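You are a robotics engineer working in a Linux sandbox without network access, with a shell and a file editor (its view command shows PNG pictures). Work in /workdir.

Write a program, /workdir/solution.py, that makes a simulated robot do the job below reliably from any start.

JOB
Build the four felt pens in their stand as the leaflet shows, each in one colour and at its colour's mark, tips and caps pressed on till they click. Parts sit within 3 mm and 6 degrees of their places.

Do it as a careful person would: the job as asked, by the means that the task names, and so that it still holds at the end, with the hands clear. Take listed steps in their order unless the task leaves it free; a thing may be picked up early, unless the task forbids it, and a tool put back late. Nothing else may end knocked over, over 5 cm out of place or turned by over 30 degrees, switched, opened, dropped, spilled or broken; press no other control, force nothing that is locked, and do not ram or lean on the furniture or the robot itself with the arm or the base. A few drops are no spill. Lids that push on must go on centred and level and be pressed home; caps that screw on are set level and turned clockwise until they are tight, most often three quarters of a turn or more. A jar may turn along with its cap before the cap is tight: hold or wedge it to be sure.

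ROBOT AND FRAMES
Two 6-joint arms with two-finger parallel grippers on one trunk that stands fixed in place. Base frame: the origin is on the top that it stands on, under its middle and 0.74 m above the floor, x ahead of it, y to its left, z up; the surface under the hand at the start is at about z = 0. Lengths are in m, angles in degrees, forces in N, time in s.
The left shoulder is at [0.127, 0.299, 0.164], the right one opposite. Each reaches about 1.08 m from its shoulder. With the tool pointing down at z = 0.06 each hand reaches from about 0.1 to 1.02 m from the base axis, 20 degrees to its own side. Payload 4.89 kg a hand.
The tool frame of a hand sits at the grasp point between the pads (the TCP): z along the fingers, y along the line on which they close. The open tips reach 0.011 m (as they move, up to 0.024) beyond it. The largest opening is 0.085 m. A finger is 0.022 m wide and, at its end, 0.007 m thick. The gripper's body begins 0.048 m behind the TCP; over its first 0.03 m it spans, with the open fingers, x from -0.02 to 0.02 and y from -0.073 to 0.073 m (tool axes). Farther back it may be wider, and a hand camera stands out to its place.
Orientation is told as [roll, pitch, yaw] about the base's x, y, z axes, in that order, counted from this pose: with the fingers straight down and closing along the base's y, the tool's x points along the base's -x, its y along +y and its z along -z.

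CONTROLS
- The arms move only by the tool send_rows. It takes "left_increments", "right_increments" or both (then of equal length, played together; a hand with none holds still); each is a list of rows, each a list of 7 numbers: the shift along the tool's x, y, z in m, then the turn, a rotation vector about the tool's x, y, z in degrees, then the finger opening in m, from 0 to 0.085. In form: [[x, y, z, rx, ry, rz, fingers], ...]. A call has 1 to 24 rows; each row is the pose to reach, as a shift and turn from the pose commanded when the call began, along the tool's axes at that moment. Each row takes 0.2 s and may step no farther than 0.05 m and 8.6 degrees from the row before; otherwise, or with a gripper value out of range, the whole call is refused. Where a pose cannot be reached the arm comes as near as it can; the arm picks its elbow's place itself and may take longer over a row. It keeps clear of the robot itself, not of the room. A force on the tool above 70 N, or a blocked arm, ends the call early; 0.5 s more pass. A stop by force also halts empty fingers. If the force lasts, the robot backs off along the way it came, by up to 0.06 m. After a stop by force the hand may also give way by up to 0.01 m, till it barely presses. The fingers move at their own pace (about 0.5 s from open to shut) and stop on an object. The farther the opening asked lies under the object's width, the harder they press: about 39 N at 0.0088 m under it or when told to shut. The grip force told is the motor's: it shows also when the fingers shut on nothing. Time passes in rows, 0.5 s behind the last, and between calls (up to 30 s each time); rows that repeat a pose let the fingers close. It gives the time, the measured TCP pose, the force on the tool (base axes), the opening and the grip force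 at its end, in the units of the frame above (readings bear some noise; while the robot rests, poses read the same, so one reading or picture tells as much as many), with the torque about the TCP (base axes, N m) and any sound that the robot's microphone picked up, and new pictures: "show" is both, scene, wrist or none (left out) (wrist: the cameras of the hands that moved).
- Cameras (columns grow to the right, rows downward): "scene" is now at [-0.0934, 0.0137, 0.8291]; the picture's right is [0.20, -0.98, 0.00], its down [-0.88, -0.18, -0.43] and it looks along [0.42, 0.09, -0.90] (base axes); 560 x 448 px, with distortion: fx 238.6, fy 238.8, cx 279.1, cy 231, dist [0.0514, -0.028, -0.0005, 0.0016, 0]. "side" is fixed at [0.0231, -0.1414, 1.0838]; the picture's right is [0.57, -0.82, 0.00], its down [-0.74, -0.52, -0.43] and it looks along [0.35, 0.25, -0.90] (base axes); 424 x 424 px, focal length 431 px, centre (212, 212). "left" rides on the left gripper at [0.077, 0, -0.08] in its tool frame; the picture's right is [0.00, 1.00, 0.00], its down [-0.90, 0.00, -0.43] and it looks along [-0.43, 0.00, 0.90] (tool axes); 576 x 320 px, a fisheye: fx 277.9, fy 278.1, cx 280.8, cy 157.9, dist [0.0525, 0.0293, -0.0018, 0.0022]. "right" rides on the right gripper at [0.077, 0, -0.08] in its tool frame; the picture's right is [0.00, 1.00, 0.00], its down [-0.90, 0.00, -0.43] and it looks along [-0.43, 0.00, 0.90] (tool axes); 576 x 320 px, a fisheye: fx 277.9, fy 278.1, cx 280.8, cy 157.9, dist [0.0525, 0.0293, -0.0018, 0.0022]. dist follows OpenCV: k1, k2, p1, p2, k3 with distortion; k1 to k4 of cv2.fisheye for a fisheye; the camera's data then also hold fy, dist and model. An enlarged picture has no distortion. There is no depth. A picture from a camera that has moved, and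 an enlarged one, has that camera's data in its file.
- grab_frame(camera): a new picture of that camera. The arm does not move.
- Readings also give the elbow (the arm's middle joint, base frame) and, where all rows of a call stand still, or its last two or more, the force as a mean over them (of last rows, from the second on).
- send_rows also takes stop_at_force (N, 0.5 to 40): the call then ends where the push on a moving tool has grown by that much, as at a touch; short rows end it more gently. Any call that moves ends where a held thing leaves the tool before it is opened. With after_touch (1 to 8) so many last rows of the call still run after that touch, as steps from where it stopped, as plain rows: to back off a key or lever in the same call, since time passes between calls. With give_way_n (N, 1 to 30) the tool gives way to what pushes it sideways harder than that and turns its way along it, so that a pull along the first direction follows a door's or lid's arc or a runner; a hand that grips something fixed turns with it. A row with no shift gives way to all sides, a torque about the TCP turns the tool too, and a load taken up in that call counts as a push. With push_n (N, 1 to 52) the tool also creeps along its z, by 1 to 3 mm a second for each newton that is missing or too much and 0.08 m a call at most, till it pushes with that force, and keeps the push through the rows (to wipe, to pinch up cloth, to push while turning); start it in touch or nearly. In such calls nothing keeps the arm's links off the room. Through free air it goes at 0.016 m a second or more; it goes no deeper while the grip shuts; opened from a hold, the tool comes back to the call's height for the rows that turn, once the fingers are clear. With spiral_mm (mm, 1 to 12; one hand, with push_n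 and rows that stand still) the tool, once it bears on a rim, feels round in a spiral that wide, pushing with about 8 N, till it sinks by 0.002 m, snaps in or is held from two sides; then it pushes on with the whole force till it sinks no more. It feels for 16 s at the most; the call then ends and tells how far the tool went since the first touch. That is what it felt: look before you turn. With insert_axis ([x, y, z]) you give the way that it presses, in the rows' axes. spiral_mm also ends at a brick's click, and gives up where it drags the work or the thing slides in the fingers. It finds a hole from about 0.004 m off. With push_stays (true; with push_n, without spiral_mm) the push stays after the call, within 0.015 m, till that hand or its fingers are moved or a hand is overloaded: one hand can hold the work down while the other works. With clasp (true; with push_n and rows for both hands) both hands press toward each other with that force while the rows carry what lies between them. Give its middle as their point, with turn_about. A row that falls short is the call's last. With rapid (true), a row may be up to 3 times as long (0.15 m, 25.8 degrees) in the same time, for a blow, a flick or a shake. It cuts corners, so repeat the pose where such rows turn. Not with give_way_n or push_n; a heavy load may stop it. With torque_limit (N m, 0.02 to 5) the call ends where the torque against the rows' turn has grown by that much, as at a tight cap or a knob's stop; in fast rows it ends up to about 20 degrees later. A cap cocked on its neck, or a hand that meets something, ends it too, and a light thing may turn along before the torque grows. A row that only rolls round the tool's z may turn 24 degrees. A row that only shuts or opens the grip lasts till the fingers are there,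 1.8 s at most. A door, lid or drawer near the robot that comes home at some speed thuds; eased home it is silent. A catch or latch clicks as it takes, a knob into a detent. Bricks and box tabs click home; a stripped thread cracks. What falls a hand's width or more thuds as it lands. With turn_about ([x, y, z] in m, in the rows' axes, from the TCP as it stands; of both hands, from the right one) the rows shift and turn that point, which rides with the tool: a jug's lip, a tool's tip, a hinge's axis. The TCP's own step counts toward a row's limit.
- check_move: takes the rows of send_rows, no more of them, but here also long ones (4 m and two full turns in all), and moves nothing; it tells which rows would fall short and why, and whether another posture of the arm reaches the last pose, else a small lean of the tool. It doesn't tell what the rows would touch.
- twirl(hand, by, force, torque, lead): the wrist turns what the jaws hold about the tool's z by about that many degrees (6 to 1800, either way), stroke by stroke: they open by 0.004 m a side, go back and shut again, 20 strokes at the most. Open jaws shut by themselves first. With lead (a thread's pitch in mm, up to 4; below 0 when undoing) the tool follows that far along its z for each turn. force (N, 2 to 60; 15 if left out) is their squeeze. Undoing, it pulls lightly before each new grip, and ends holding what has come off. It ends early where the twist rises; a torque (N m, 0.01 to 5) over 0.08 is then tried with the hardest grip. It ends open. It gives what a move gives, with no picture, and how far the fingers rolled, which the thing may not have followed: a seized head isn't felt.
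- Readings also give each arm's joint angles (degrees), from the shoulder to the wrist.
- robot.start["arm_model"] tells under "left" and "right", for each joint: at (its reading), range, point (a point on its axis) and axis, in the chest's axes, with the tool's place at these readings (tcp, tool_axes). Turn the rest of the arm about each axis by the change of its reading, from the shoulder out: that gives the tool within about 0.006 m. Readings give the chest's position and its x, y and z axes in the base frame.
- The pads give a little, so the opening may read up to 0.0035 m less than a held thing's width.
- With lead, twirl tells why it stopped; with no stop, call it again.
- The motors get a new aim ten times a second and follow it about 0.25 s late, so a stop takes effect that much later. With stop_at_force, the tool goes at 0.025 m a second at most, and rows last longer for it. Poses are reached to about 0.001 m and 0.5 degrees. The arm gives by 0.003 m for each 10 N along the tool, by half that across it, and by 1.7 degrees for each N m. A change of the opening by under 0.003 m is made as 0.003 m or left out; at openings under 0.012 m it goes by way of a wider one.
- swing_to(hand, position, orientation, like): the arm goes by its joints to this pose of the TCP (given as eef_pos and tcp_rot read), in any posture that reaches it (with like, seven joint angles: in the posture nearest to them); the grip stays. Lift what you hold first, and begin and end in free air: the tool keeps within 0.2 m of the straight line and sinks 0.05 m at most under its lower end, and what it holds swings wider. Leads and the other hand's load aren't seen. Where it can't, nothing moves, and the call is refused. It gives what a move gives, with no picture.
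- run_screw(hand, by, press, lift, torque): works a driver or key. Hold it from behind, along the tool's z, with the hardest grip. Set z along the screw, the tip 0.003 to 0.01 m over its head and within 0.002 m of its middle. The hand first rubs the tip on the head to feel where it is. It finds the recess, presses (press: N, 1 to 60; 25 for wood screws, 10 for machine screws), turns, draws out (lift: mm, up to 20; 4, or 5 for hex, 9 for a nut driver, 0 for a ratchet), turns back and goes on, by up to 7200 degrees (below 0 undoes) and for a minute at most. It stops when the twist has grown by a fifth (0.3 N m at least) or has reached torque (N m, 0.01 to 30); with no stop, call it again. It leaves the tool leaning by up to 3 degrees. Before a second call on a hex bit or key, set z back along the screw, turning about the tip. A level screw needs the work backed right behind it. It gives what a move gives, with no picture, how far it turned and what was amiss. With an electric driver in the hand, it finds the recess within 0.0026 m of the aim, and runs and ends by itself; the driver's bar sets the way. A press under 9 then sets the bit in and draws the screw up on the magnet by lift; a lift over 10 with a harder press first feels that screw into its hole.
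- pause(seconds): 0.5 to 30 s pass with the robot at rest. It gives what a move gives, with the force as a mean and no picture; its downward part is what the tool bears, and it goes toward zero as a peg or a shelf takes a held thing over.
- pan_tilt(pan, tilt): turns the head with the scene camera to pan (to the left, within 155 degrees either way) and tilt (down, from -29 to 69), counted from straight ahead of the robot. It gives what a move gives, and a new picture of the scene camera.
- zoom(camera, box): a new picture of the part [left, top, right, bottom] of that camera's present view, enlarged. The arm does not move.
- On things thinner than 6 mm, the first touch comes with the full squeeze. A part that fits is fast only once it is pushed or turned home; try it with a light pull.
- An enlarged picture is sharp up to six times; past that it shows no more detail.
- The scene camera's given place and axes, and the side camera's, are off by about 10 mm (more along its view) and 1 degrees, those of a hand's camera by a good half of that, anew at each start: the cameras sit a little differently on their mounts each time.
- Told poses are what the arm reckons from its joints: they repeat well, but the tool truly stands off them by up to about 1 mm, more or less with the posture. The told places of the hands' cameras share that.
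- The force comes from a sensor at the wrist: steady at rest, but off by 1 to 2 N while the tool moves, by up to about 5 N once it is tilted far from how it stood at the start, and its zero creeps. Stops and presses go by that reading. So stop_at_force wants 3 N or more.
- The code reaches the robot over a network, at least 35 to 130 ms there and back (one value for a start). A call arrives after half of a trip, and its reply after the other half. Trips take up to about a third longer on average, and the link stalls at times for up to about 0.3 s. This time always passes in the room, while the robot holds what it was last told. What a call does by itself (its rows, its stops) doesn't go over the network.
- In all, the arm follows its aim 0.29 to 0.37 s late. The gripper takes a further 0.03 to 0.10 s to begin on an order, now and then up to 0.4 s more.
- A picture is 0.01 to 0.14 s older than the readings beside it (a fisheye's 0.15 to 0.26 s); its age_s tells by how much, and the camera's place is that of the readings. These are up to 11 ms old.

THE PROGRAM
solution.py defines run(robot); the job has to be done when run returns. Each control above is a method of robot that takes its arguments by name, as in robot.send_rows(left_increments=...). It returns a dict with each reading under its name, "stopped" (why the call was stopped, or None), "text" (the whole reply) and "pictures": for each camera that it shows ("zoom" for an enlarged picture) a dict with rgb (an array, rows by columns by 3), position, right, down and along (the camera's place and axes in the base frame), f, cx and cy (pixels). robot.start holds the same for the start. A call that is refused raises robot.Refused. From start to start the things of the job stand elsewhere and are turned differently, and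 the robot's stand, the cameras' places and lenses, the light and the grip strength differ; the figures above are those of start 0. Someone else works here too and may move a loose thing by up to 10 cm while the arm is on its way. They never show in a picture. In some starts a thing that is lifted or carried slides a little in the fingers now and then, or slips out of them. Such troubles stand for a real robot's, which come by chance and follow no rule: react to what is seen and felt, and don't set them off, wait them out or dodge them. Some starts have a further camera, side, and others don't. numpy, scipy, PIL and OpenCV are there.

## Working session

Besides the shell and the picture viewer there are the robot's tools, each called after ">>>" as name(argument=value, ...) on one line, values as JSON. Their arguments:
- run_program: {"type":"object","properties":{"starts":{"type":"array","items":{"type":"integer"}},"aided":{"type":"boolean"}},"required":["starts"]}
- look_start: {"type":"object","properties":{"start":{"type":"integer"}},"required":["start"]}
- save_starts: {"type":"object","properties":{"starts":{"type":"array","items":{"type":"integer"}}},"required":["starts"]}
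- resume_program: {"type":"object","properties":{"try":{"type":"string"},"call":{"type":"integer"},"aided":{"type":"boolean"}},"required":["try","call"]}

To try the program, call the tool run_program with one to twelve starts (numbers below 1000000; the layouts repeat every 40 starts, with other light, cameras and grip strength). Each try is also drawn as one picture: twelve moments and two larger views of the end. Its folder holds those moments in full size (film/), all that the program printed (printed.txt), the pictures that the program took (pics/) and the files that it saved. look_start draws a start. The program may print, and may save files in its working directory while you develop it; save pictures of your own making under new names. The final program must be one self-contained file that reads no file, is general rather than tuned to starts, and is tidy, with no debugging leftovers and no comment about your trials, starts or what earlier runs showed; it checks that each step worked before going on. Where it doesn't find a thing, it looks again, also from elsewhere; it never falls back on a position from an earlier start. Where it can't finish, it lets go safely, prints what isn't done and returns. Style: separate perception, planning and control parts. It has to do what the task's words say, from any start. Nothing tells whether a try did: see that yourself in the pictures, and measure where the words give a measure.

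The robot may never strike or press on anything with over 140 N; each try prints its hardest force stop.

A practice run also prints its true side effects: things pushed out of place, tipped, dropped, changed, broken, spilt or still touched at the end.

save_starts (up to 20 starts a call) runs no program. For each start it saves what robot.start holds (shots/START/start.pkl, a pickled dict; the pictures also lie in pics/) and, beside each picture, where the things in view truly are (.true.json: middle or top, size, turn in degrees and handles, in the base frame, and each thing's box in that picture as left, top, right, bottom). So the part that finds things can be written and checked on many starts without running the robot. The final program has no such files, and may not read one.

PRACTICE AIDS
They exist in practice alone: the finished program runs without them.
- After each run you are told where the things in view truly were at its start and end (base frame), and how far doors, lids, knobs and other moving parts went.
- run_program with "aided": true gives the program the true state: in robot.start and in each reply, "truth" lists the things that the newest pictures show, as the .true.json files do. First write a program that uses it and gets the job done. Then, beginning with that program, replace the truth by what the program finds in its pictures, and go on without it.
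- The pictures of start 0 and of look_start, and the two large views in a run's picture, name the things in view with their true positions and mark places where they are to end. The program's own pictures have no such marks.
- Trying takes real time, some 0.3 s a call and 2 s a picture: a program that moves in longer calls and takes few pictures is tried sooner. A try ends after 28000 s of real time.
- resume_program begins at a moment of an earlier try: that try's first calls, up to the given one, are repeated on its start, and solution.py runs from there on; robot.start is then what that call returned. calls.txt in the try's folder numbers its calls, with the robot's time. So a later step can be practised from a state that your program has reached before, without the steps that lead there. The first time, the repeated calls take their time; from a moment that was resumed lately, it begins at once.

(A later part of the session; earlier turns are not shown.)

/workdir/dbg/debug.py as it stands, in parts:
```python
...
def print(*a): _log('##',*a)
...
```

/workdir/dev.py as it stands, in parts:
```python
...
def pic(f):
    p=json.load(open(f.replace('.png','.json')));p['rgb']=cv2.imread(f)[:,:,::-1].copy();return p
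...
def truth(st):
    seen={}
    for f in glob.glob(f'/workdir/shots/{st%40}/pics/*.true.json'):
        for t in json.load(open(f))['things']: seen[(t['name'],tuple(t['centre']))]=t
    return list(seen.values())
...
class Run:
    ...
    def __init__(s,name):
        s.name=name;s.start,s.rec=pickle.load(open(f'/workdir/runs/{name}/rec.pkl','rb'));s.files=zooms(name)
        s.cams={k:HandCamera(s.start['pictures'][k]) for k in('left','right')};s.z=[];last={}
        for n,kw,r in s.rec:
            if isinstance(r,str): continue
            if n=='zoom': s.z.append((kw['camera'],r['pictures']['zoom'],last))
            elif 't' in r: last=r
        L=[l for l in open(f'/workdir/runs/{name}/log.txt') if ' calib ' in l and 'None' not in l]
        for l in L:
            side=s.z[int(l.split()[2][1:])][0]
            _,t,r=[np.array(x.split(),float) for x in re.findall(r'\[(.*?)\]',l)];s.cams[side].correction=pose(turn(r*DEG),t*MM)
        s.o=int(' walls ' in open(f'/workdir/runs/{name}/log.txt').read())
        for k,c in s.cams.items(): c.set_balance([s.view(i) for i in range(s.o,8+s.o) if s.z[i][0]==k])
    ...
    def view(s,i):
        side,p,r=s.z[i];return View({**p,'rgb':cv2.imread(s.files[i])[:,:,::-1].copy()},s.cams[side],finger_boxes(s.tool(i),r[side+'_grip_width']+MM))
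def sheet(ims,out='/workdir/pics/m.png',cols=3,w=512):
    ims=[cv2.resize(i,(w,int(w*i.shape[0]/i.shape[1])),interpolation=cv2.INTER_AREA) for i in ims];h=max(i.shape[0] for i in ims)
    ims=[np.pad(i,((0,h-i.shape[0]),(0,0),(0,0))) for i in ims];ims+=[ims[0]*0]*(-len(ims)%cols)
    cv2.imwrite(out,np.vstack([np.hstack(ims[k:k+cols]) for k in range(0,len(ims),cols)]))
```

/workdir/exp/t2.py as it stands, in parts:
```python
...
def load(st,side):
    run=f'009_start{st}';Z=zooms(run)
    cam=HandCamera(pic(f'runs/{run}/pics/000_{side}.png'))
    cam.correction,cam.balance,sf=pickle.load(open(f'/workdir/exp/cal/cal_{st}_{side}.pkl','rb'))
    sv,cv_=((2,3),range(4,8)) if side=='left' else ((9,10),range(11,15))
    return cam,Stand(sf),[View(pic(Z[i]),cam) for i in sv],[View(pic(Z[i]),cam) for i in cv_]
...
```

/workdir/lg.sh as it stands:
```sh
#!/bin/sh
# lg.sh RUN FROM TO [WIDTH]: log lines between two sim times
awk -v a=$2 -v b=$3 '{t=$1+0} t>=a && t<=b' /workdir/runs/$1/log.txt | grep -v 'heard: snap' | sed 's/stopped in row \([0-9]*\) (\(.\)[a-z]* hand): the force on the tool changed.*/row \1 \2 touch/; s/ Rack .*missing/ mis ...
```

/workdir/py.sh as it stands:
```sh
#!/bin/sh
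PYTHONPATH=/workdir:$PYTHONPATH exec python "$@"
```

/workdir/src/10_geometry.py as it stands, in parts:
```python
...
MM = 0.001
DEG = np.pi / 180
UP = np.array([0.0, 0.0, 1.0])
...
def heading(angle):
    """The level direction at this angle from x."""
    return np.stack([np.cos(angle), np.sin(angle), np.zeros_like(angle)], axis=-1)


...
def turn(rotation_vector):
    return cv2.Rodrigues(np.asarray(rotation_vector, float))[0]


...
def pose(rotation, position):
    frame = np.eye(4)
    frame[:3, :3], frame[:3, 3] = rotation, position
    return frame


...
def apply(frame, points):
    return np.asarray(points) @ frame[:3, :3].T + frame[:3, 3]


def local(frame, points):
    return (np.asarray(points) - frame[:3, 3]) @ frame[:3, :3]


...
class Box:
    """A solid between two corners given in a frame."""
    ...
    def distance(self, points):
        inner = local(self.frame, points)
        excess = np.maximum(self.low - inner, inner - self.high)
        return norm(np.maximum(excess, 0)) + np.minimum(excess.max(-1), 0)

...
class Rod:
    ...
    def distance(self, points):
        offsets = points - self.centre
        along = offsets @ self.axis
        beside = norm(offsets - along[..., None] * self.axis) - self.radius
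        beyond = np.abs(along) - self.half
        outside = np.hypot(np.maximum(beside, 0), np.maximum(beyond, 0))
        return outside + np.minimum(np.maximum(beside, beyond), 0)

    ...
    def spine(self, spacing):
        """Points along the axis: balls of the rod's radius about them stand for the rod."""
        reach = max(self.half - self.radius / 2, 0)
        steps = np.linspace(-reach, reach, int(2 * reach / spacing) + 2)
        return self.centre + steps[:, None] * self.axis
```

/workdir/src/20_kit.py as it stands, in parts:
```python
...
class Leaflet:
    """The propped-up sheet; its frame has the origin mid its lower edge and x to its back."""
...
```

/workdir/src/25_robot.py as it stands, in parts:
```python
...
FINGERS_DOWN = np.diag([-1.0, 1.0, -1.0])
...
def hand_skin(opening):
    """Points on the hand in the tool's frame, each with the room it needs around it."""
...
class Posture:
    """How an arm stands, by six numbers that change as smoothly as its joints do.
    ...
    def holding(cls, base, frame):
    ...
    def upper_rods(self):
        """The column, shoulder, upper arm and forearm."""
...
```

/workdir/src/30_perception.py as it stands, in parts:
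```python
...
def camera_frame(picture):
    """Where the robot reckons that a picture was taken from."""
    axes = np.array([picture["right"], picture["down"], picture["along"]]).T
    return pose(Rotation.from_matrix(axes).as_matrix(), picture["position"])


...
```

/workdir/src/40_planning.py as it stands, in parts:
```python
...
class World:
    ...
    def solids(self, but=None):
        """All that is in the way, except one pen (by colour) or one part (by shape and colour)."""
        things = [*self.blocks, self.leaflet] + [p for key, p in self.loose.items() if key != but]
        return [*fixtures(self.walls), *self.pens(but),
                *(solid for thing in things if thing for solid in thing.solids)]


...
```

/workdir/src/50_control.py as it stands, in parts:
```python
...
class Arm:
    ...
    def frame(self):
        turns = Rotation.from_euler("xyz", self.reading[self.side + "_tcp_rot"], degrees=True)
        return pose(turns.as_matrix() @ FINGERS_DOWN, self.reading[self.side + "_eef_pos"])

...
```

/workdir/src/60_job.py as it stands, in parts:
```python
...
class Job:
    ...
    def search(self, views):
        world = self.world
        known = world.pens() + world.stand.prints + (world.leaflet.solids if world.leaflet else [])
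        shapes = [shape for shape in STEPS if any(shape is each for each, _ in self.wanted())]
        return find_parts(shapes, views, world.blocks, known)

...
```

View /workdir/runs/030_start137/film.png

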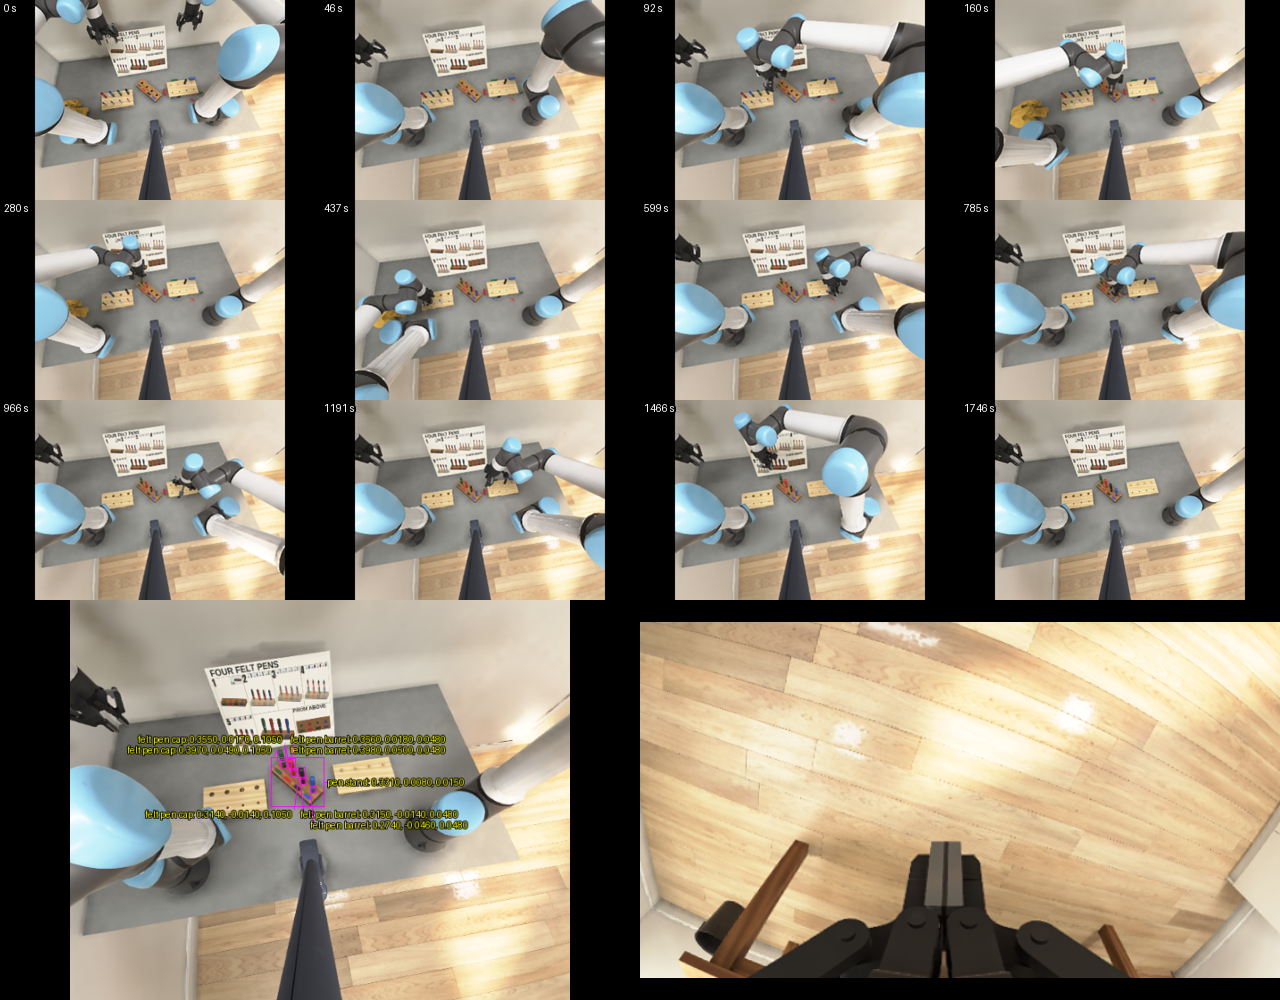

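```bash
cd /workdir && ./lg.sh 030_start132 760 920 150; cat > exp/h5.py <<'EOF'
from dev import *
run=sys.argv[1];t0,t1=map(float,sys.argv[2:4])
R=Run(run)
lf=Leaflet(pose(turn(7*DEG*UP),[.4522,.0077,0]))
for i,(n,kw,r) in enumerate(R.rec,1):
    if n!='send_rows' or isinstance(r,str) or not t0<r['t']<t1: continue
    side='left' if 'left_increments' in kw else 'right'
    prev=[x[2] for x in R.rec[:i-1] if not isinstance(x[2],str) and 't' in x[2]][-1]
    f0=pose(Rotation.from_euler('xyz',prev[side+'_tcp_rot'],degrees=True).as_matrix()@FINGERS_DOWN,prev[side+'_eef_pos'])
    base=np.add(R.start["arm_model"][side]["point"][0], R.start["chest position"]);d=[]
    for row in kw[side+'_increments']:
        f=f0@pose(turn(np.array(row[3:6])*DEG),row[:3]);P=Posture.holding(base,f);pts,rooms=hand_skin(round(row[6],3))
        d.append([(lf.solids[0].distance(apply(f,pts))-rooms).min(),lf.solids[0].distance(P.wrist_points).min(),lf.solids[0].distance(P.upper_rods[3].spine(.04)).min()])
    d=np.array(d).min(0)*1e3
    if len(kw[side+'_increments'])>2: print(i,r['t'],side,np.array(r[side+'_eef_pos'])*1e3,r[side+'_tcp_rot'],r[side+'_force'],'hand/wrist/fore',d)
EOF
./py.sh exp/h5.py 030_start132 770 915
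```

```text
768s c452 z60   press 1 zero -0.3 10.9/-1 10.0/-1 8.9/1 8.2/2 7.0/5 6.6/6 6.2/9 5.3/10 4.7/13 4.1/15 3.7/17 3.2/19 0.1/15 0.4/8 0.6/3 0.7/-0
768s c452 z60 insert True red tip off [-0.4 0.2 -0.3] F [2.3 -0.5 -0.3]
771s c454 z60 DONE red tip 1
786s c464 z62   seen blu-cap:0.96 gre-tip:0.89
786s c464 z62 inspect green tip [254.6 -332.1 6.8] yaw -162 pitch -0.1 moved [-0.1 -0.4 0.4]
786s c464 z62 pick False right green tip w [85.1] None
786s c464 z62 pick False left green tip w [0.0] None
786s c464 z62 pick False right green tip w [85.1] None
786s c464 z62 pick False left green tip w [0.0] None
786s c464 z62 roll False green tip
814s c473 z63   confirm left green tip [1.5 1.3 0.0] 0.99 tilt 0 open [30.0]
819s c476 z63   stop: row 7 l touch
820s c477 z63   gap [-0.6] F [0.2 -0.3 1.0] stand 0.78 [-1.5 -1.5 -0.7]
825s c480 z63 roll True green tip
851s c492 z65   seen blu-cap:0.89 gre-tip:0.88
851s c492 z65 inspect green tip [256.3 -337.0 6.4] yaw -162 pitch -1.9 moved [0.2 -0.1 -0.4]
851s c492 z65 pick False right green tip w [85.1] None
851s c492 z65 pick False left green tip w [0.0] None
851s c492 z65 pick False right green tip w [85.1] None
851s c492 z65 pick False left green tip w [0.0] None
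851s c492 z65 roll False green tip
880s c501 z66   confirm left green tip [1.6 0.9 0.0] 0.99 tilt 0 open [30.0]
885s c504 z66   stop: row 7 l touch
886s c505 z66   gap [-0.7] F [-0.2 -0.1 1.2] stand 0.78 [-1.5 -1.5 -0.7]
892s c508 z66 roll True green tip
892s c508 z66 inspect blue tip [233.4 -120.3 26.0] yaw 13 pitch 89.7 moved [0.0 0.0 0.0]
919s c517 z67   confirm right blue tip [-1.1 -0.4 1.6] 0.99 tilt 0 open [18.4]
454 771.1 right [255.3  81.5 164.9] [-0.6, -45.4, 45.5] [2.6, -1.0, -1.1] hand/wrist/fore [182.4 309.3 346.4]
456 776.4 right [ 292.6 -345.7  152.8] [13.3, -3.3, 31.4] [-0.8, 0.8, 0.2] hand/wrist/fore [143.1 274.5 378. ]
461 782.7 right [ 266.8 -235.2  126.4] [6.9, 31.0, 92.2] [-2.5, 0.7, 1.0] hand/wrist/fore [174.4 287.2 394.9]
462 784.5 right [ 267.3 -235.2  105.2] [6.9, 30.9, 92.2] [-2.2, 0.6, 0.7] hand/wrist/fore [161.7 274.1 382. ]
465 792.7 right [ 385.3 -550.9  214. ] [-3.3, 20.8, 2.1] [-1.8, 1.5, 0.3] hand/wrist/fore [178.4 255.7 400.3]
466 797.4 right [-197.4 -816.2  288. ] [-2.2, 2.3, -132.4] [-0.1, -0.1, 0.2] hand/wrist/fore [349.  444.4 590.7]
467 800.1 right [-343.7 -711.4  302.2] [0.1, -0.2, -159.8] [-0.7, -0.1, -0.3] hand/wrist/fore [885.9 944.8 710.1]
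469 805.2 left [534.   28.1 221.2] [0.1, 0.3, -31.1] [-0.4, 1.1, 0.5] hand/wrist/fore [  9.7 113.8 237.9]
470 809.1 left [ 259.  -334.3  123.8] [0.0, 0.2, -72.4] [-0.6, 0.0, 0.6] hand/wrist/fore [ 36.5 139.1 236. ]
471 813.0 left [ 259.  -334.4   59.6] [0.0, 0.2, -72.4] [-0.2, 0.2, 0.5] hand/wrist/fore [193.3 255.4 291.5]
475 817.2 left [ 260.6 -333.    40.8] [-0.1, -0.3, -72.4] [0.2, -0.5, 0.4] hand/wrist/fore [182.2 242.9 279.4]
476 819.1 left [ 260.7 -333.7   37.2] [-0.1, -0.3, -72.4] [-0.1, -0.5, 1.0] hand/wrist/fore [178.8 238.2 274.9]
479 823.0 left [ 263.7 -342.8   36.7] [-0.1, -0.3, -72.4] [-0.4, -0.5, 3.6] hand/wrist/fore [180.9 239.  275.4]
480 825.0 left [ 263.7 -342.7   75.3] [-0.1, -0.3, -72.4] [-0.6, -0.4, 0.0] hand/wrist/fore [183.5 240.9 277.2]
481 829.8 left [559.1 152.5 240.3] [-0.4, 0.0, -17.8] [-0.5, 0.3, 0.1] hand/wrist/fore [ 10.3 110.7 232.9]
482 833.9 left [440.2 470.  302.3] [0.1, 0.1, 28.2] [-0.3, -0.3, 0.4] hand/wrist/fore [ 11.2 113.9 281.4]
484 838.8 right [ 217.8 -723.4  225.3] [9.0, 6.1, -67.3] [0.4, 0.3, -0.1] hand/wrist/fore [555.5 663.9 661.3]
485 843.0 right [ 302.2 -378.5  131.6] [19.2, 5.8, 3.2] [-0.3, 0.7, 0.0] hand/wrist/fore [236.7 337.8 562.4]
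489 848.3 right [ 297.6 -248.7  126.1] [-5.1, 31.7, 58.1] [-3.1, 0.6, 0.4] hand/wrist/fore [164.3 253.8 371.1]
490 850.1 right [ 297.6 -248.6  104.9] [-5.1, 31.6, 58.1] [-2.9, 0.5, 0.4] hand/wrist/fore [152.  240.9 358.1]
493 858.7 right [ 361.5 -633.9  220.5] [-6.9, 17.8, -30.2] [-1.7, 1.1, -0.2] hand/wrist/fore [170.1 242.8 376.5]
494 863.5 right [-280.7 -767.6  290.2] [-0.8, 1.8, -148.3] [-0.2, 0.0, 0.4] hand/wrist/fore [440.4 546.6 661.4]
495 865.4 right [-346.8 -709.1  296.6] [0.1, 0.1, -160.0] [-0.4, -0.1, 0.2] hand/wrist/fore [914.1 972.7 719.4]
497 870.8 left [532.7  25.8 221.5] [0.0, 0.1, -30.8] [-0.1, 0.3, 0.4] hand/wrist/fore [ 10.5 114.7 238.6]
498 874.7 left [ 255.9 -335.   124.3] [-0.2, 0.2, -71.5] [-0.2, 0.0, 0.5] hand/wrist/fore [ 38.3 141.1 237. ]
499 878.5 left [ 255.8 -335.2   59.9] [-0.2, 0.2, -71.5] [-0.3, 0.0, 0.7] hand/wrist/fore [196.2 257.2 293.3]
503 882.8 left [ 257.1 -334.2   40.5] [0.3, 0.1, -71.5] [-0.6, -0.3, 0.7] hand/wrist/fore [185.5 245.3 281.8]
504 884.7 left [ 257.2 -334.3   36.8] [0.3, 0.1, -71.5] [-0.5, -0.3, 1.2] hand/wrist/fore [182.7 241.5 278.1]
507 890.1 left [ 263.9 -355.    36.8] [0.2, 0.1, -71.5] [-2.7, 0.5, 5.4] hand/wrist/fore [184.6 240.1 276.2]
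508 892.0 left [ 263.9 -354.7   75. ] [0.3, 0.1, -71.5] [-0.5, 0.0, 0.3] hand/wrist/fore [189.4 242.2 278.2]
509 898.3 left [563.3 129.5 234.7] [-0.2, 0.1, -19.6] [-0.6, 0.0, 0.1] hand/wrist/fore [  8.1 107.9 230.3]
510 902.6 left [441.5 470.9 297.6] [0.0, 0.3, 28.0] [-0.2, -0.1, 0.3] hand/wrist/fore [  5.5 107.5 265.1]
512 908.0 right [ 133.6 -862.   255.2] [-0.2, 0.1, -104.9] [-0.7, 0.1, -0.3] hand/wrist/fore [700.6 759.9 695.6]
513 912.7 right [ 385.7 -246.7  184.8] [0.0, 0.0, -12.4] [-0.9, 0.1, 0.2] hand/wrist/fore [145.9 246.3 449.4]
```

```bash
cd /workdir && cat > exp/h6.py <<'EOF'
from dev import *
for st in range(20):
    for t in truth(st):
        if not any(k in t['name'] for k in ('felt pen','ink core','pen stand','block')): print(st,{k:v for k,v in t.items() if k not in('box',)})
R=Run('030_start132')
lf=Leaflet(pose(turn(7*DEG*UP),[.4522,.0077,0]))
sheet_=lf.frame@pose(turn([0,lf.lean,0]),np.zeros(3))
e=np.array([[0,-.21,0],[0,.21,0],[0,.21,.33],[0,-.21,.33],[0,-.21,0]]);pts=apply(sheet_,np.vstack([np.linspace(a,b,40) for a,b in zip(e,e[1:])]))
ims=[]
for f in sorted(glob.glob('runs/030_start132/pics/000_*.png')):
    p=pic(f);fr=camera_frame(p);im=p['rgb'][:,:,::-1].copy();K=np.array([[p['f'],0,p['cx']],[0,p.get('fy',p['f']),p['cy']],[0,0,1]]);loc=local(fr,pts);loc=loc[loc[:,2]>.01]
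    if not len(loc): continue
    d=np.array(p.get('dist',[0]*5),float)
    u=(cv2.fisheye.projectPoints(loc[None],np.zeros(3),np.zeros(3),K,d)[0] if len(d)==4 else cv2.projectPoints(loc,np.zeros(3),np.zeros(3),K,d)[0]).reshape(-1,2)
    for q in u:
        if np.abs(q).max()<2000: cv2.circle(im,(int(q[0]),int(q[1])),1,(255,0,255),-1)
    ims.append(im);print(f)
sheet(ims,cols=2,w=600)
EOF
./py.sh exp/h6.py | cut -c1-220; ls runs/030_start132/pics | head -5
```

```text
8 {'name': 'pen leaflet', 'centre': [0.596, 0.127, 0.133], 'size': [0.42, 0.193, 0.265], 'yaw': -84.0, 'tilt': 0, 'foot_top_z': [0.0, 0.265]}
12 {'name': 'pen leaflet', 'centre': [0.548, 0.014, 0.133], 'size': [0.42, 0.193, 0.265], 'yaw': -83.0, 'tilt': 0, 'foot_top_z': [0.0, 0.265]}
runs/030_start132/pics/000_left.png
runs/030_start132/pics/000_right.png
runs/030_start132/pics/000_scene.png
runs/030_start132/pics/000_side.png
000_left.json
000_left.png
000_right.json
000_right.png
000_scene.json
```

View /workdir/pics/m.png

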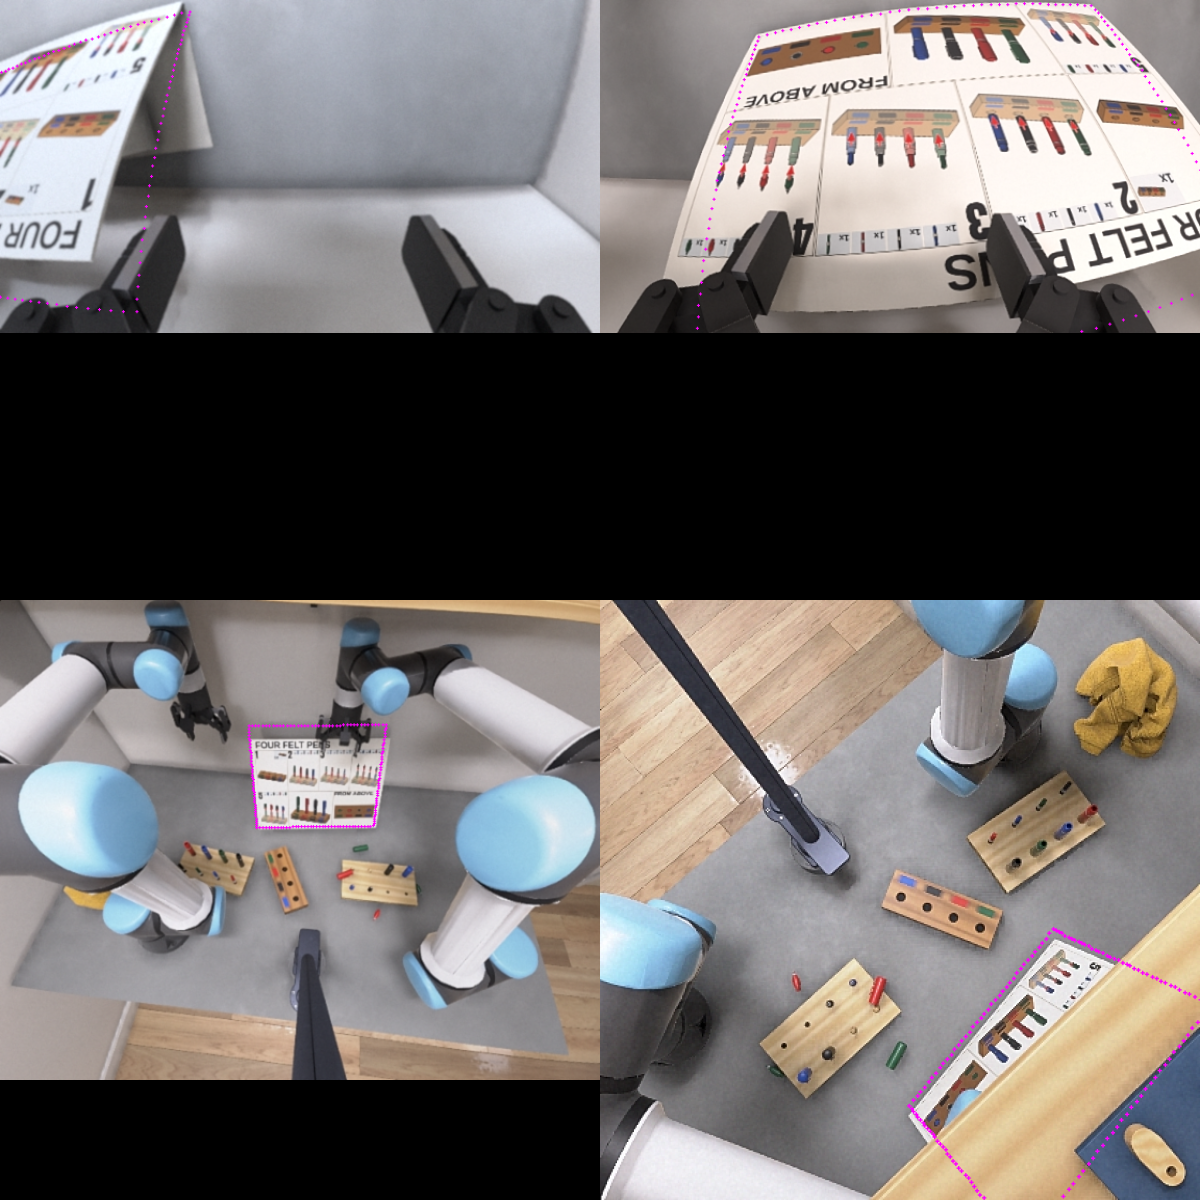

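```bash
cd /workdir; cat > exp/h7.py <<'EOF'
from dev import *
def proj(p,pts):
    fr=camera_frame(p);K=np.array([[p['f'],0,p['cx']],[0,p.get('fy',p['f']),p['cy']],[0,0,1]]);loc=local(fr,pts);d=np.array(p.get('dist',[0]*5),float)
    return (cv2.fisheye.projectPoints(loc[None],np.zeros(3),np.zeros(3),K,d)[0] if len(d)==4 else cv2.projectPoints(loc,np.zeros(3),np.zeros(3),K,d)[0]).reshape(-1,2)
L,Sc=[pic(f'runs/030_start132/pics/000_{n}.png') for n in('left','scene')]
s=least_squares(lambda x:np.r_[proj(L,x[None])[0]-[88.3,250.6],proj(Sc,x[None])[0]-[233.3,128.8]],[.55,.22,.26])
lf=pose(turn(7*DEG*UP),np.array([.548,.014,0])-.0965*heading(7*DEG))
print('top corner in leaflet frame',local(lf,s.x)*1e3,s.fun, lf[:3,3]*1e3)
# edge fit of lean and slant on the start pictures of many runs, lower edge from the run's own log
import re
for run in sorted(glob.glob('runs/0[23][079]_start*')):
    if run[5:8] not in('027','029','030'): continue
    l=next(l for l in open(run+'/log.txt') if ' stock ' in l);m=re.search(r'Leaflet \[(.*?)\] (\S+)',l)
    if not m: print(run,'no leaflet');continue
    fr=pose(turn(float(m[2])*DEG*UP),np.array(m[1].split(),float)*MM);p=pic(run+'/pics/000_scene.png');g=cv2.GaussianBlur(p['rgb'].astype(np.float32).mean(2),(0,0),.7)
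    def line(lean,z): 
        u=proj(p,apply(fr,np.c_[np.full(60,z*np.tan(lean*DEG)),np.linspace(-.2,.2,60),np.full(60,z)])).astype(np.float32)
        f=lambda d:cv2.remap(g,(u+np.float32([0,d]))[None],None,cv2.INTER_LINEAR)[0]
        return np.median(f(1)-f(-1))
    leans=np.arange(10,40,.5);sc=[line(a,.265) for a in leans];print(run[5:],m[1],m[2],leans[np.argmax(sc)],round(max(sc)),end=' | ')
EOF
./py.sh exp/h7.py
```

```text
top corner in leaflet frame [146.4 207.6 268.1] [ 0.  -0.2  0.1 -0.9] [452.2   2.2   0. ]
027_start47 524.2 -14.0 0.0 0.0 27.0 68 | 027_start54 513.0 20.8 0.0 4.0 29.5 41 | 027_start81 505.9 -6.8 0.0 4.0 31.0 71 | 027_start84 448.6 108.9 0.0 8.0 28.0 94 | 027_start89 526.2 183.7 0.0 0.0 24.5 56 | 027_start91 503.0 22.2 0.0 0.0 30.0 90 | 027_start96 522.0 7.8 0.0 -1.0 31.5 71 | 027_start98 508.9 62.7 0.0 1.0 31.0 75 | 029_start100 506.3 92.2 0.0 0.0 29.5 58 | 029_start102 514.0 50.5 0.0 2.0 31.5 77 | 029_start103 523.3 180.6 0.0 0.0 23.5 60 | 029_start105 457.4 43.3 0.0 -5.0 29.0 71 | 029_start106 502.8 72.4 0.0 -6.0 30.5 52 | 029_start107 519.6 92.5 0.0 2.0 35.0 58 | 029_start108 504.4 61.9 0.0 -7.0 31.5 69 | 029_start90 504.6 42.0 0.0 -4.0 28.0 56 | 030_start120 506.9 105.1 0.0 5.0 31.0 59 | 030_start125 515.3 118.7 0.0 2.0 24.5 71 | 030_start126 502.5 193.8 0.0 2.0 29.5 67 | 030_start128 503.6 112.4 0.0 6.0 30.5 64 | 030_start132 453.4 -1.0 0.0 7.0 28.0 64 | 030_start135 506.2 -85.5 0.0 5.0 27.0 57 | 030_start137 512.8 41.6 0.0 2.0 32.0 58 | 030_start139 506.1 54.0 0.0 3.0 30.0 78 | 
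```

```bash
cd /workdir && cat exp/mock.py && cat > exp/h8.py <<'EOF'
from dev import *
import re
def proj(p,pts):
    fr=camera_frame(p);K=np.array([[p['f'],0,p['cx']],[0,p.get('fy',p['f']),p['cy']],[0,0,1]]);loc=local(fr,pts);d=np.array(p.get('dist',[0]*5),float)
    return cv2.projectPoints(loc,np.zeros(3),np.zeros(3),K,d)[0].reshape(-1,2)
for run in sorted(glob.glob('runs/0[23]?_start*')):
    if run[5:8] not in sys.argv[1:]: continue
    p=pic(run+'/pics/000_scene.png');g=cv2.GaussianBlur(p['rgb'].astype(np.float32).mean(2),(0,0),.7)
    l=next(l for l in open(run+'/log.txt') if ' stock ' in l);m=re.search(r'Leaflet \[(.*?)\] (\S+)',l)
    if not m: print(run,'no leaflet');continue
    fr=pose(turn(float(m[2])*DEG*UP),np.array(m[1].split(),float)*MM)
    def line(x,z,o=0):
        u=proj(p,apply(fr,np.c_[np.full(60,x),np.linspace(-.2,.2,60),np.full(60,z)])).astype(np.float32)
        f=lambda d:cv2.remap(g,(u+np.float32([0,d+o]))[None],None,cv2.INTER_LINEAR)[0]
        return np.median(f(1)-f(-1))
    os_=np.arange(-12,12,.25);o=os_[np.argmin([line(0,0,k) for k in os_])]
    leans=np.arange(10,40,.5);sc=[line(.265*np.tan(a*DEG),.265,o) for a in leans]
    F=sorted(glob.glob(run+'/film/*.png'));a,b=[cv2.imread(f,0) for f in (F[0],F[-1])];k=a.shape[1]/g.shape[1]
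    u=(proj(p,apply(fr,[[.035,0,.065]]))[0]*k).astype(int);T=a[u[1]-14:u[1]+14,u[0]-45:u[0]+45]
    r=cv2.matchTemplate(b,T,cv2.TM_CCOEFF_NORMED);_,v,_,loc=cv2.minMaxLoc(r)
    print(run[5:].replace('start',''),'lean',leans[np.argmax(sc)],'shift px',loc[0]+45-u[0],loc[1]+14-u[1],f'{v:.2f}',end=' | ')
EOF
./py.sh exp/h8.py 024 025 027 029 030
```

```text
"planner test on random layouts with a purely kinematic arm: mock.py SEED0 SEED1"
import sys;sys.path.insert(0,'/workdir/exp')
from w import *
class MArm(Arm):
    def __init__(s,side): s.side=side;s.base=BASE[side];s.aim=rest_posture(s.base).frame;s.opening=.085;s.load=None;s.clicks=0;s.w=None
    frame=property(lambda s:s.aim);force=property(lambda s:np.zeros(3))
    width=property(lambda s:s.opening or s.w or 0)
    def can_follow(s,fr): return all(Posture.holding(s.base,f).ease>-.003 for f in fr)
    def follow(s,fr,**k):
        s.aim=fr[-1];return True
    def settle(s): pass
    def sound_out(s,f,F): s.aim=f;return 0
    def press(s,floor,u,g=0): s.aim=shifted(s.aim,(floor+MM-s.aim[2,3])*UP);return True
class MJob(Job):
    def __init__(s,w): s.arms=[MArm(k) for k in BASE];s.arm=s.arms[0];s.world=w;s.ev=[];s.lost={};s.mistakes=[]
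    def inspect(s,p): return p
    def confirm(s,a,p): return np.zeros(3)
    def pick(s,a,p,gs):
        def tap():
            for g in gs: a.w=g.width;yield g
        r=Job.pick(s,a,p,tap())
        if r: s.ev.append(a.side[0].upper()+('e' if a.w>.04 else ''))
        return r
    def lay_down(s,a): Job.lay_down(s,a);s.ev.append('lay')
    def roll(s,a,p):
        a.w=0;r=Job.roll(s,a,p)
        if r: s.ev.append('roll')
        return r
    def line_up(s,a): return shifted(a.aim,-(entry_depth(a.load.shape)+HOVER)*UP),s.world.seated(*a.load.key)
def layout(seed):
    g=np.random.default_rng(seed);bx=g.choice([315,315,315,265] if seed<1000 else [215,215,215,165]);by=g.choice([-155,-205,-255])
    while 1:
        w=world((bx-20+g.uniform(-40,40),by+285+g.uniform(-50,50),g.uniform(-180,180)),(bx-10,by+530,90),(bx,by,-90),(bx+200,by+260+g.uniform(-60,60),g.uniform(-6,6)))
        rim=apply(w.stand.frame,w.stand.outline(UP)[0])*[1,1,0]
        if min(b.solids[0].distance(rim).min() for b in (w.rack,w.board,w.leaflet))>.02: break
    w.holes=dict(zip(COLOURS,g.permutation(4)))
    for shape in (TIP,CAP):
        for k,c in enumerate(g.permutation(COLOURS)):
            c=str(c);home=(w.board.holes if shape is TIP else w.board.pegs)[k]
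            while 1:
                if g.random()<.05: p=Part(shape,c,pose(np.eye(3),home-shape.sunk*UP));ok=all(s.distance(p.middle)>.012 for q in w.loose.values() for s in q.solids)
                else:
                    xy=home*1e3+([g.uniform(-100,-38),g.uniform(-30,30),0] if shape is TIP else [g.uniform(-40,85),g.uniform(-35,35),0])
                    p=lying(shape,c,*xy[:2],g.uniform(-180,180),1e3*(shape.radius+ground_height(xy*MM,w.blocks)))
                    ok=Space(BASE['left'],w.solids()).part_room(moved(p,pose(np.eye(3),2*MM*UP)))>0 and norm((p.middle-BASE['right'])[:2])>.15
                if ok: break
            w.loose[p.key]=p
    if seed>=1000:
        for c in COLOURS: w.built[c]=[]
        for shape,y in((BARREL,-32),(CORE,32)):
            for c,spot in zip(g.permutation(COLOURS),apply(w.rack.frame,Rack.row(.056,y*MM))): w.loose[shape,str(c)]=Part(shape,str(c),pose(np.eye(3),spot-shape.sunk*UP))
    return w
if __name__=='__main__':
  for seed in range(int(sys.argv[1]),int(sys.argv[2])):
    w=layout(seed);j=MJob(w);t0=time.time();out=[]
    for shape in STEPS[2*(seed<1000):]:
        todo=list(COLOURS);again=True
        while todo:
            c=todo.pop(0);j.ev=[];p=w.loose[shape,c]
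            try:
                for n in range(5):
                    j.take(w.loose[shape,c])
                    for a in j.arms:
                        if a.load: j.fit(a)
                    if shape in w.built[c]: break
                else: raise Setback('loop')
                q=w.seated(shape,c)
                if j.approach(lambda a:upright_grips(j.space(a,c),q.top+.012*UP*(shape is CORE),YAWS,.009),.04,.009) is None: raise Setback('poise')
                if shape is CAP:
                    err=np.random.default_rng(seed+len(todo)).uniform(-3.1,3.1);goal=bearing(w.stand.frame[:3,0])
                    while abs(err)>.01:
                        if j.approach(lambda a:viewpoints(a.base,a.aim,q.top,.16*UP)) is None: raise Setback('view')
                        an=next((a for a in dict.fromkeys(np.clip(err,-l,l) for l in TWIST_LIMITS) if j.twist(q,np.float64(goal-err),a)),None)
                        if an is None: raise Setback('twist')
                        err-=an;j.ev.append('t')
                out.append(''.join(j.ev))
            except Setback as e:
                if again and todo and not any(a.load for a in j.arms): todo.append(c);again=False;out.append('later');continue
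                out.append(f"FAIL({''.join(j.ev)} {e} {p.middle*1e3} {bearing(p.axis)/DEG:.0f} board {w.board.middle[:2]*1e3})");w.place(p.key)
                for a in j.arms: a.load=None
    print(seed,f'{time.time()-t0:.0f}s',*out,flush=True)
024_19 lean 28.0 shift px 109 -33 0.86 | 024_2 lean 29.0 shift px 0 0 0.81 | 024_20 lean 27.0 shift px 0 0 0.63 | 024_21 lean 30.5 shift px 0 0 0.49 | 024_22 lean 30.0 shift px -135 -128 0.47 | 024_24 lean 27.5 shift px 0 0 0.52 | 024_25 lean 29.0 shift px 186 32 0.48 | 024_27 lean 31.0 shift px 0 0 0.83 | 024_29 lean 29.0 shift px 0 0 0.72 | 024_8 lean 30.5 shift px 0 0 0.62 | 025_13 lean 29.5 shift px 0 0 0.54 | 025_21 lean 30.5 shift px 0 0 0.50 | 025_24 lean 27.5 shift px 0 0 0.52 | 025_29 lean 28.5 shift px 0 0 0.71 | 025_3 lean 28.0 shift px 0 0 0.47 | 025_44 lean 28.0 shift px 0 0 0.54 | 025_45 lean 28.0 shift px -111 -145 0.47 | 025_57 lean 29.0 shift px 0 0 0.48 | 027_47 lean 28.5 shift px 0 -1 0.66 | 027_54 lean 28.0 shift px 0 0 0.63 | 027_81 lean 30.0 shift px 0 0 0.69 | 027_84 lean 29.0 shift px 148 -176 0.62 | 027_89 lean 27.0 shift px 1 0 0.76 | 027_91 lean 29.5 shift px 0 0 0.56 | 027_96 lean 29.5 shift px 0 0 0.64 | 027_98 lean 29.5 shift px 0 0 0.53 | 029_100 lean 29.5 shift px -112 -94 0.51 | 029_102 lean 31.0 shift px -145 -126 0.43 | 029_103 lean 28.5 shift px 0 0 0.59 | 029_105 lean 29.0 shift px 0 0 0.54 | 029_106 lean 29.5 shift px 0 0 0.61 | 029_107 lean 31.0 shift px 0 0 0.79 | 029_108 lean 30.0 shift px 0 0 0.54 | 029_90 lean 29.0 shift px 0 0 0.48 | 030_120 lean 29.0 shift px 0 0 0.69 | 030_125 lean 27.0 shift px 0 0 0.50 | 030_126 lean 30.0 shift px 0 0 0.57 | 030_128 lean 29.5 shift px 0 0 0.63 | 030_132 lean 29.0 shift px 0 0 0.63 | 030_135 lean 28.5 shift px 0 0 0.77 | 030_137 lean 31.0 shift px 0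 0 0.48 | 030_139 lean 29.5 shift px 0 0 0.56 | 
```

```bash
cd /workdir && grep -n "width, slant, lean" -A8 src/20_kit.py; cat > exp/h5.py <<'EOF'
"least room between recorded paths and the real leaflet (lean 29): h5.py RUNPREFIX..."
from dev import *
import re
for run in sorted(glob.glob('runs/0??_start*')):
    if run[5:8] not in sys.argv[1:]: continue
    st,rec=pickle.load(open(run+'/rec.pkl','rb'))
    l=next(l for l in open(run+'/log.txt') if ' stock ' in l);m=re.search(r'Leaflet \[(.*?)\] (\S+)',l)
    fr=pose(turn(float(m[2])*DEG*UP),np.array(m[1].split(),float)*MM)
    box=Box(fr@pose(turn([0,29*DEG,0]),np.zeros(3)),[0,-.21,0],[.03,.21,.303]);prev=st;best=(1,0,'')
    for n,kw,r in rec:
        if isinstance(r,str) or 't' not in r: continue
        if n=='send_rows':
            side='left' if 'left_increments' in kw else 'right'
            f0=pose(Rotation.from_euler('xyz',prev[side+'_tcp_rot'],degrees=True).as_matrix()@FINGERS_DOWN,prev[side+'_eef_pos'])
            base=np.add(st["arm_model"][side]["point"][0], st["chest position"])
            for row in kw[side+'_increments']:
                f=f0@pose(turn(np.array(row[3:6])*DEG),row[:3])
                if box.distance(f[:3,3])>.25: continue
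                P=Posture.holding(base,f);pts,rooms=hand_skin(round(r[side+'_grip_width'],2))
                best=min(best,(min((box.distance(apply(f,pts[::3]))-rooms[::3]).min(),box.distance(P.wrist_points).min()-.045),r['t'],side[0]))
        prev=r
    print(run[5:].replace('start',''),f'{best[0]*1e3:.0f}mm@{best[1]:.0f}{best[2]}',end=' | ',flush=True)
EOF
./py.sh exp/h5.py 027 029 030
```

```text
317:    width, slant, lean = 0.42, 0.33, 36 * DEG
318-
319-    @cached_property
320-    def solids(self):
321-        sheet = self.frame @ pose(turn([0, self.lean, 0]), np.zeros(3))
322-        return [Box(sheet, [-0.005, -self.width / 2 - 0.02, 0],
323-                    [0.2, self.width / 2 + 0.02, self.slant])]
324-
325-    @classmethod
027_47 21mm@1641r | 027_54 12mm@1192r | 027_81 14mm@1070r | 027_84 12mm@697l | 027_89 39mm@948r | 027_91 11mm@1224r | 027_96 -2mm@1426r | 027_98 -10mm@1030r | 029_100 -9mm@1448l | 029_102 -3mm@1739r | 029_103 19mm@655r | 029_105 10mm@1002r | 029_106 -13mm@1384r | 029_107 24mm@1506r | 029_108 19mm@1099r | 029_90 4mm@1059l | 030_120 27mm@1354r | 030_125 -2mm@1189r | 030_126 35mm@1167r | 030_128 35mm@786l | 030_132 -15mm@1314r | 030_135 -17mm@754l | 030_137 -12mm@1229r | 030_139 -10mm@1138l | 
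```

```bash
cd /workdir && (./py.sh exp/mock.py 0 24 > /tmp/m0a.txt 2>&1 & ./py.sh exp/mock.py 24 48 > /tmp/m0b.txt 2>&1; wait); cat /tmp/m0a.txt /tmp/m0b.txt | grep -c FAIL; cat /tmp/m0a.txt /tmp/m0b.txt | grep -o lay | wc -l;  cat /tmp/m0a.txt /tmp/m0b.txt | grep FAIL | cut -c1-250; wc -l /tmp/m0?.txt
```

```text
Still running in the background as job /tmp/bash_jobs.1000/b7b87de1e723 (pid 11457).
```

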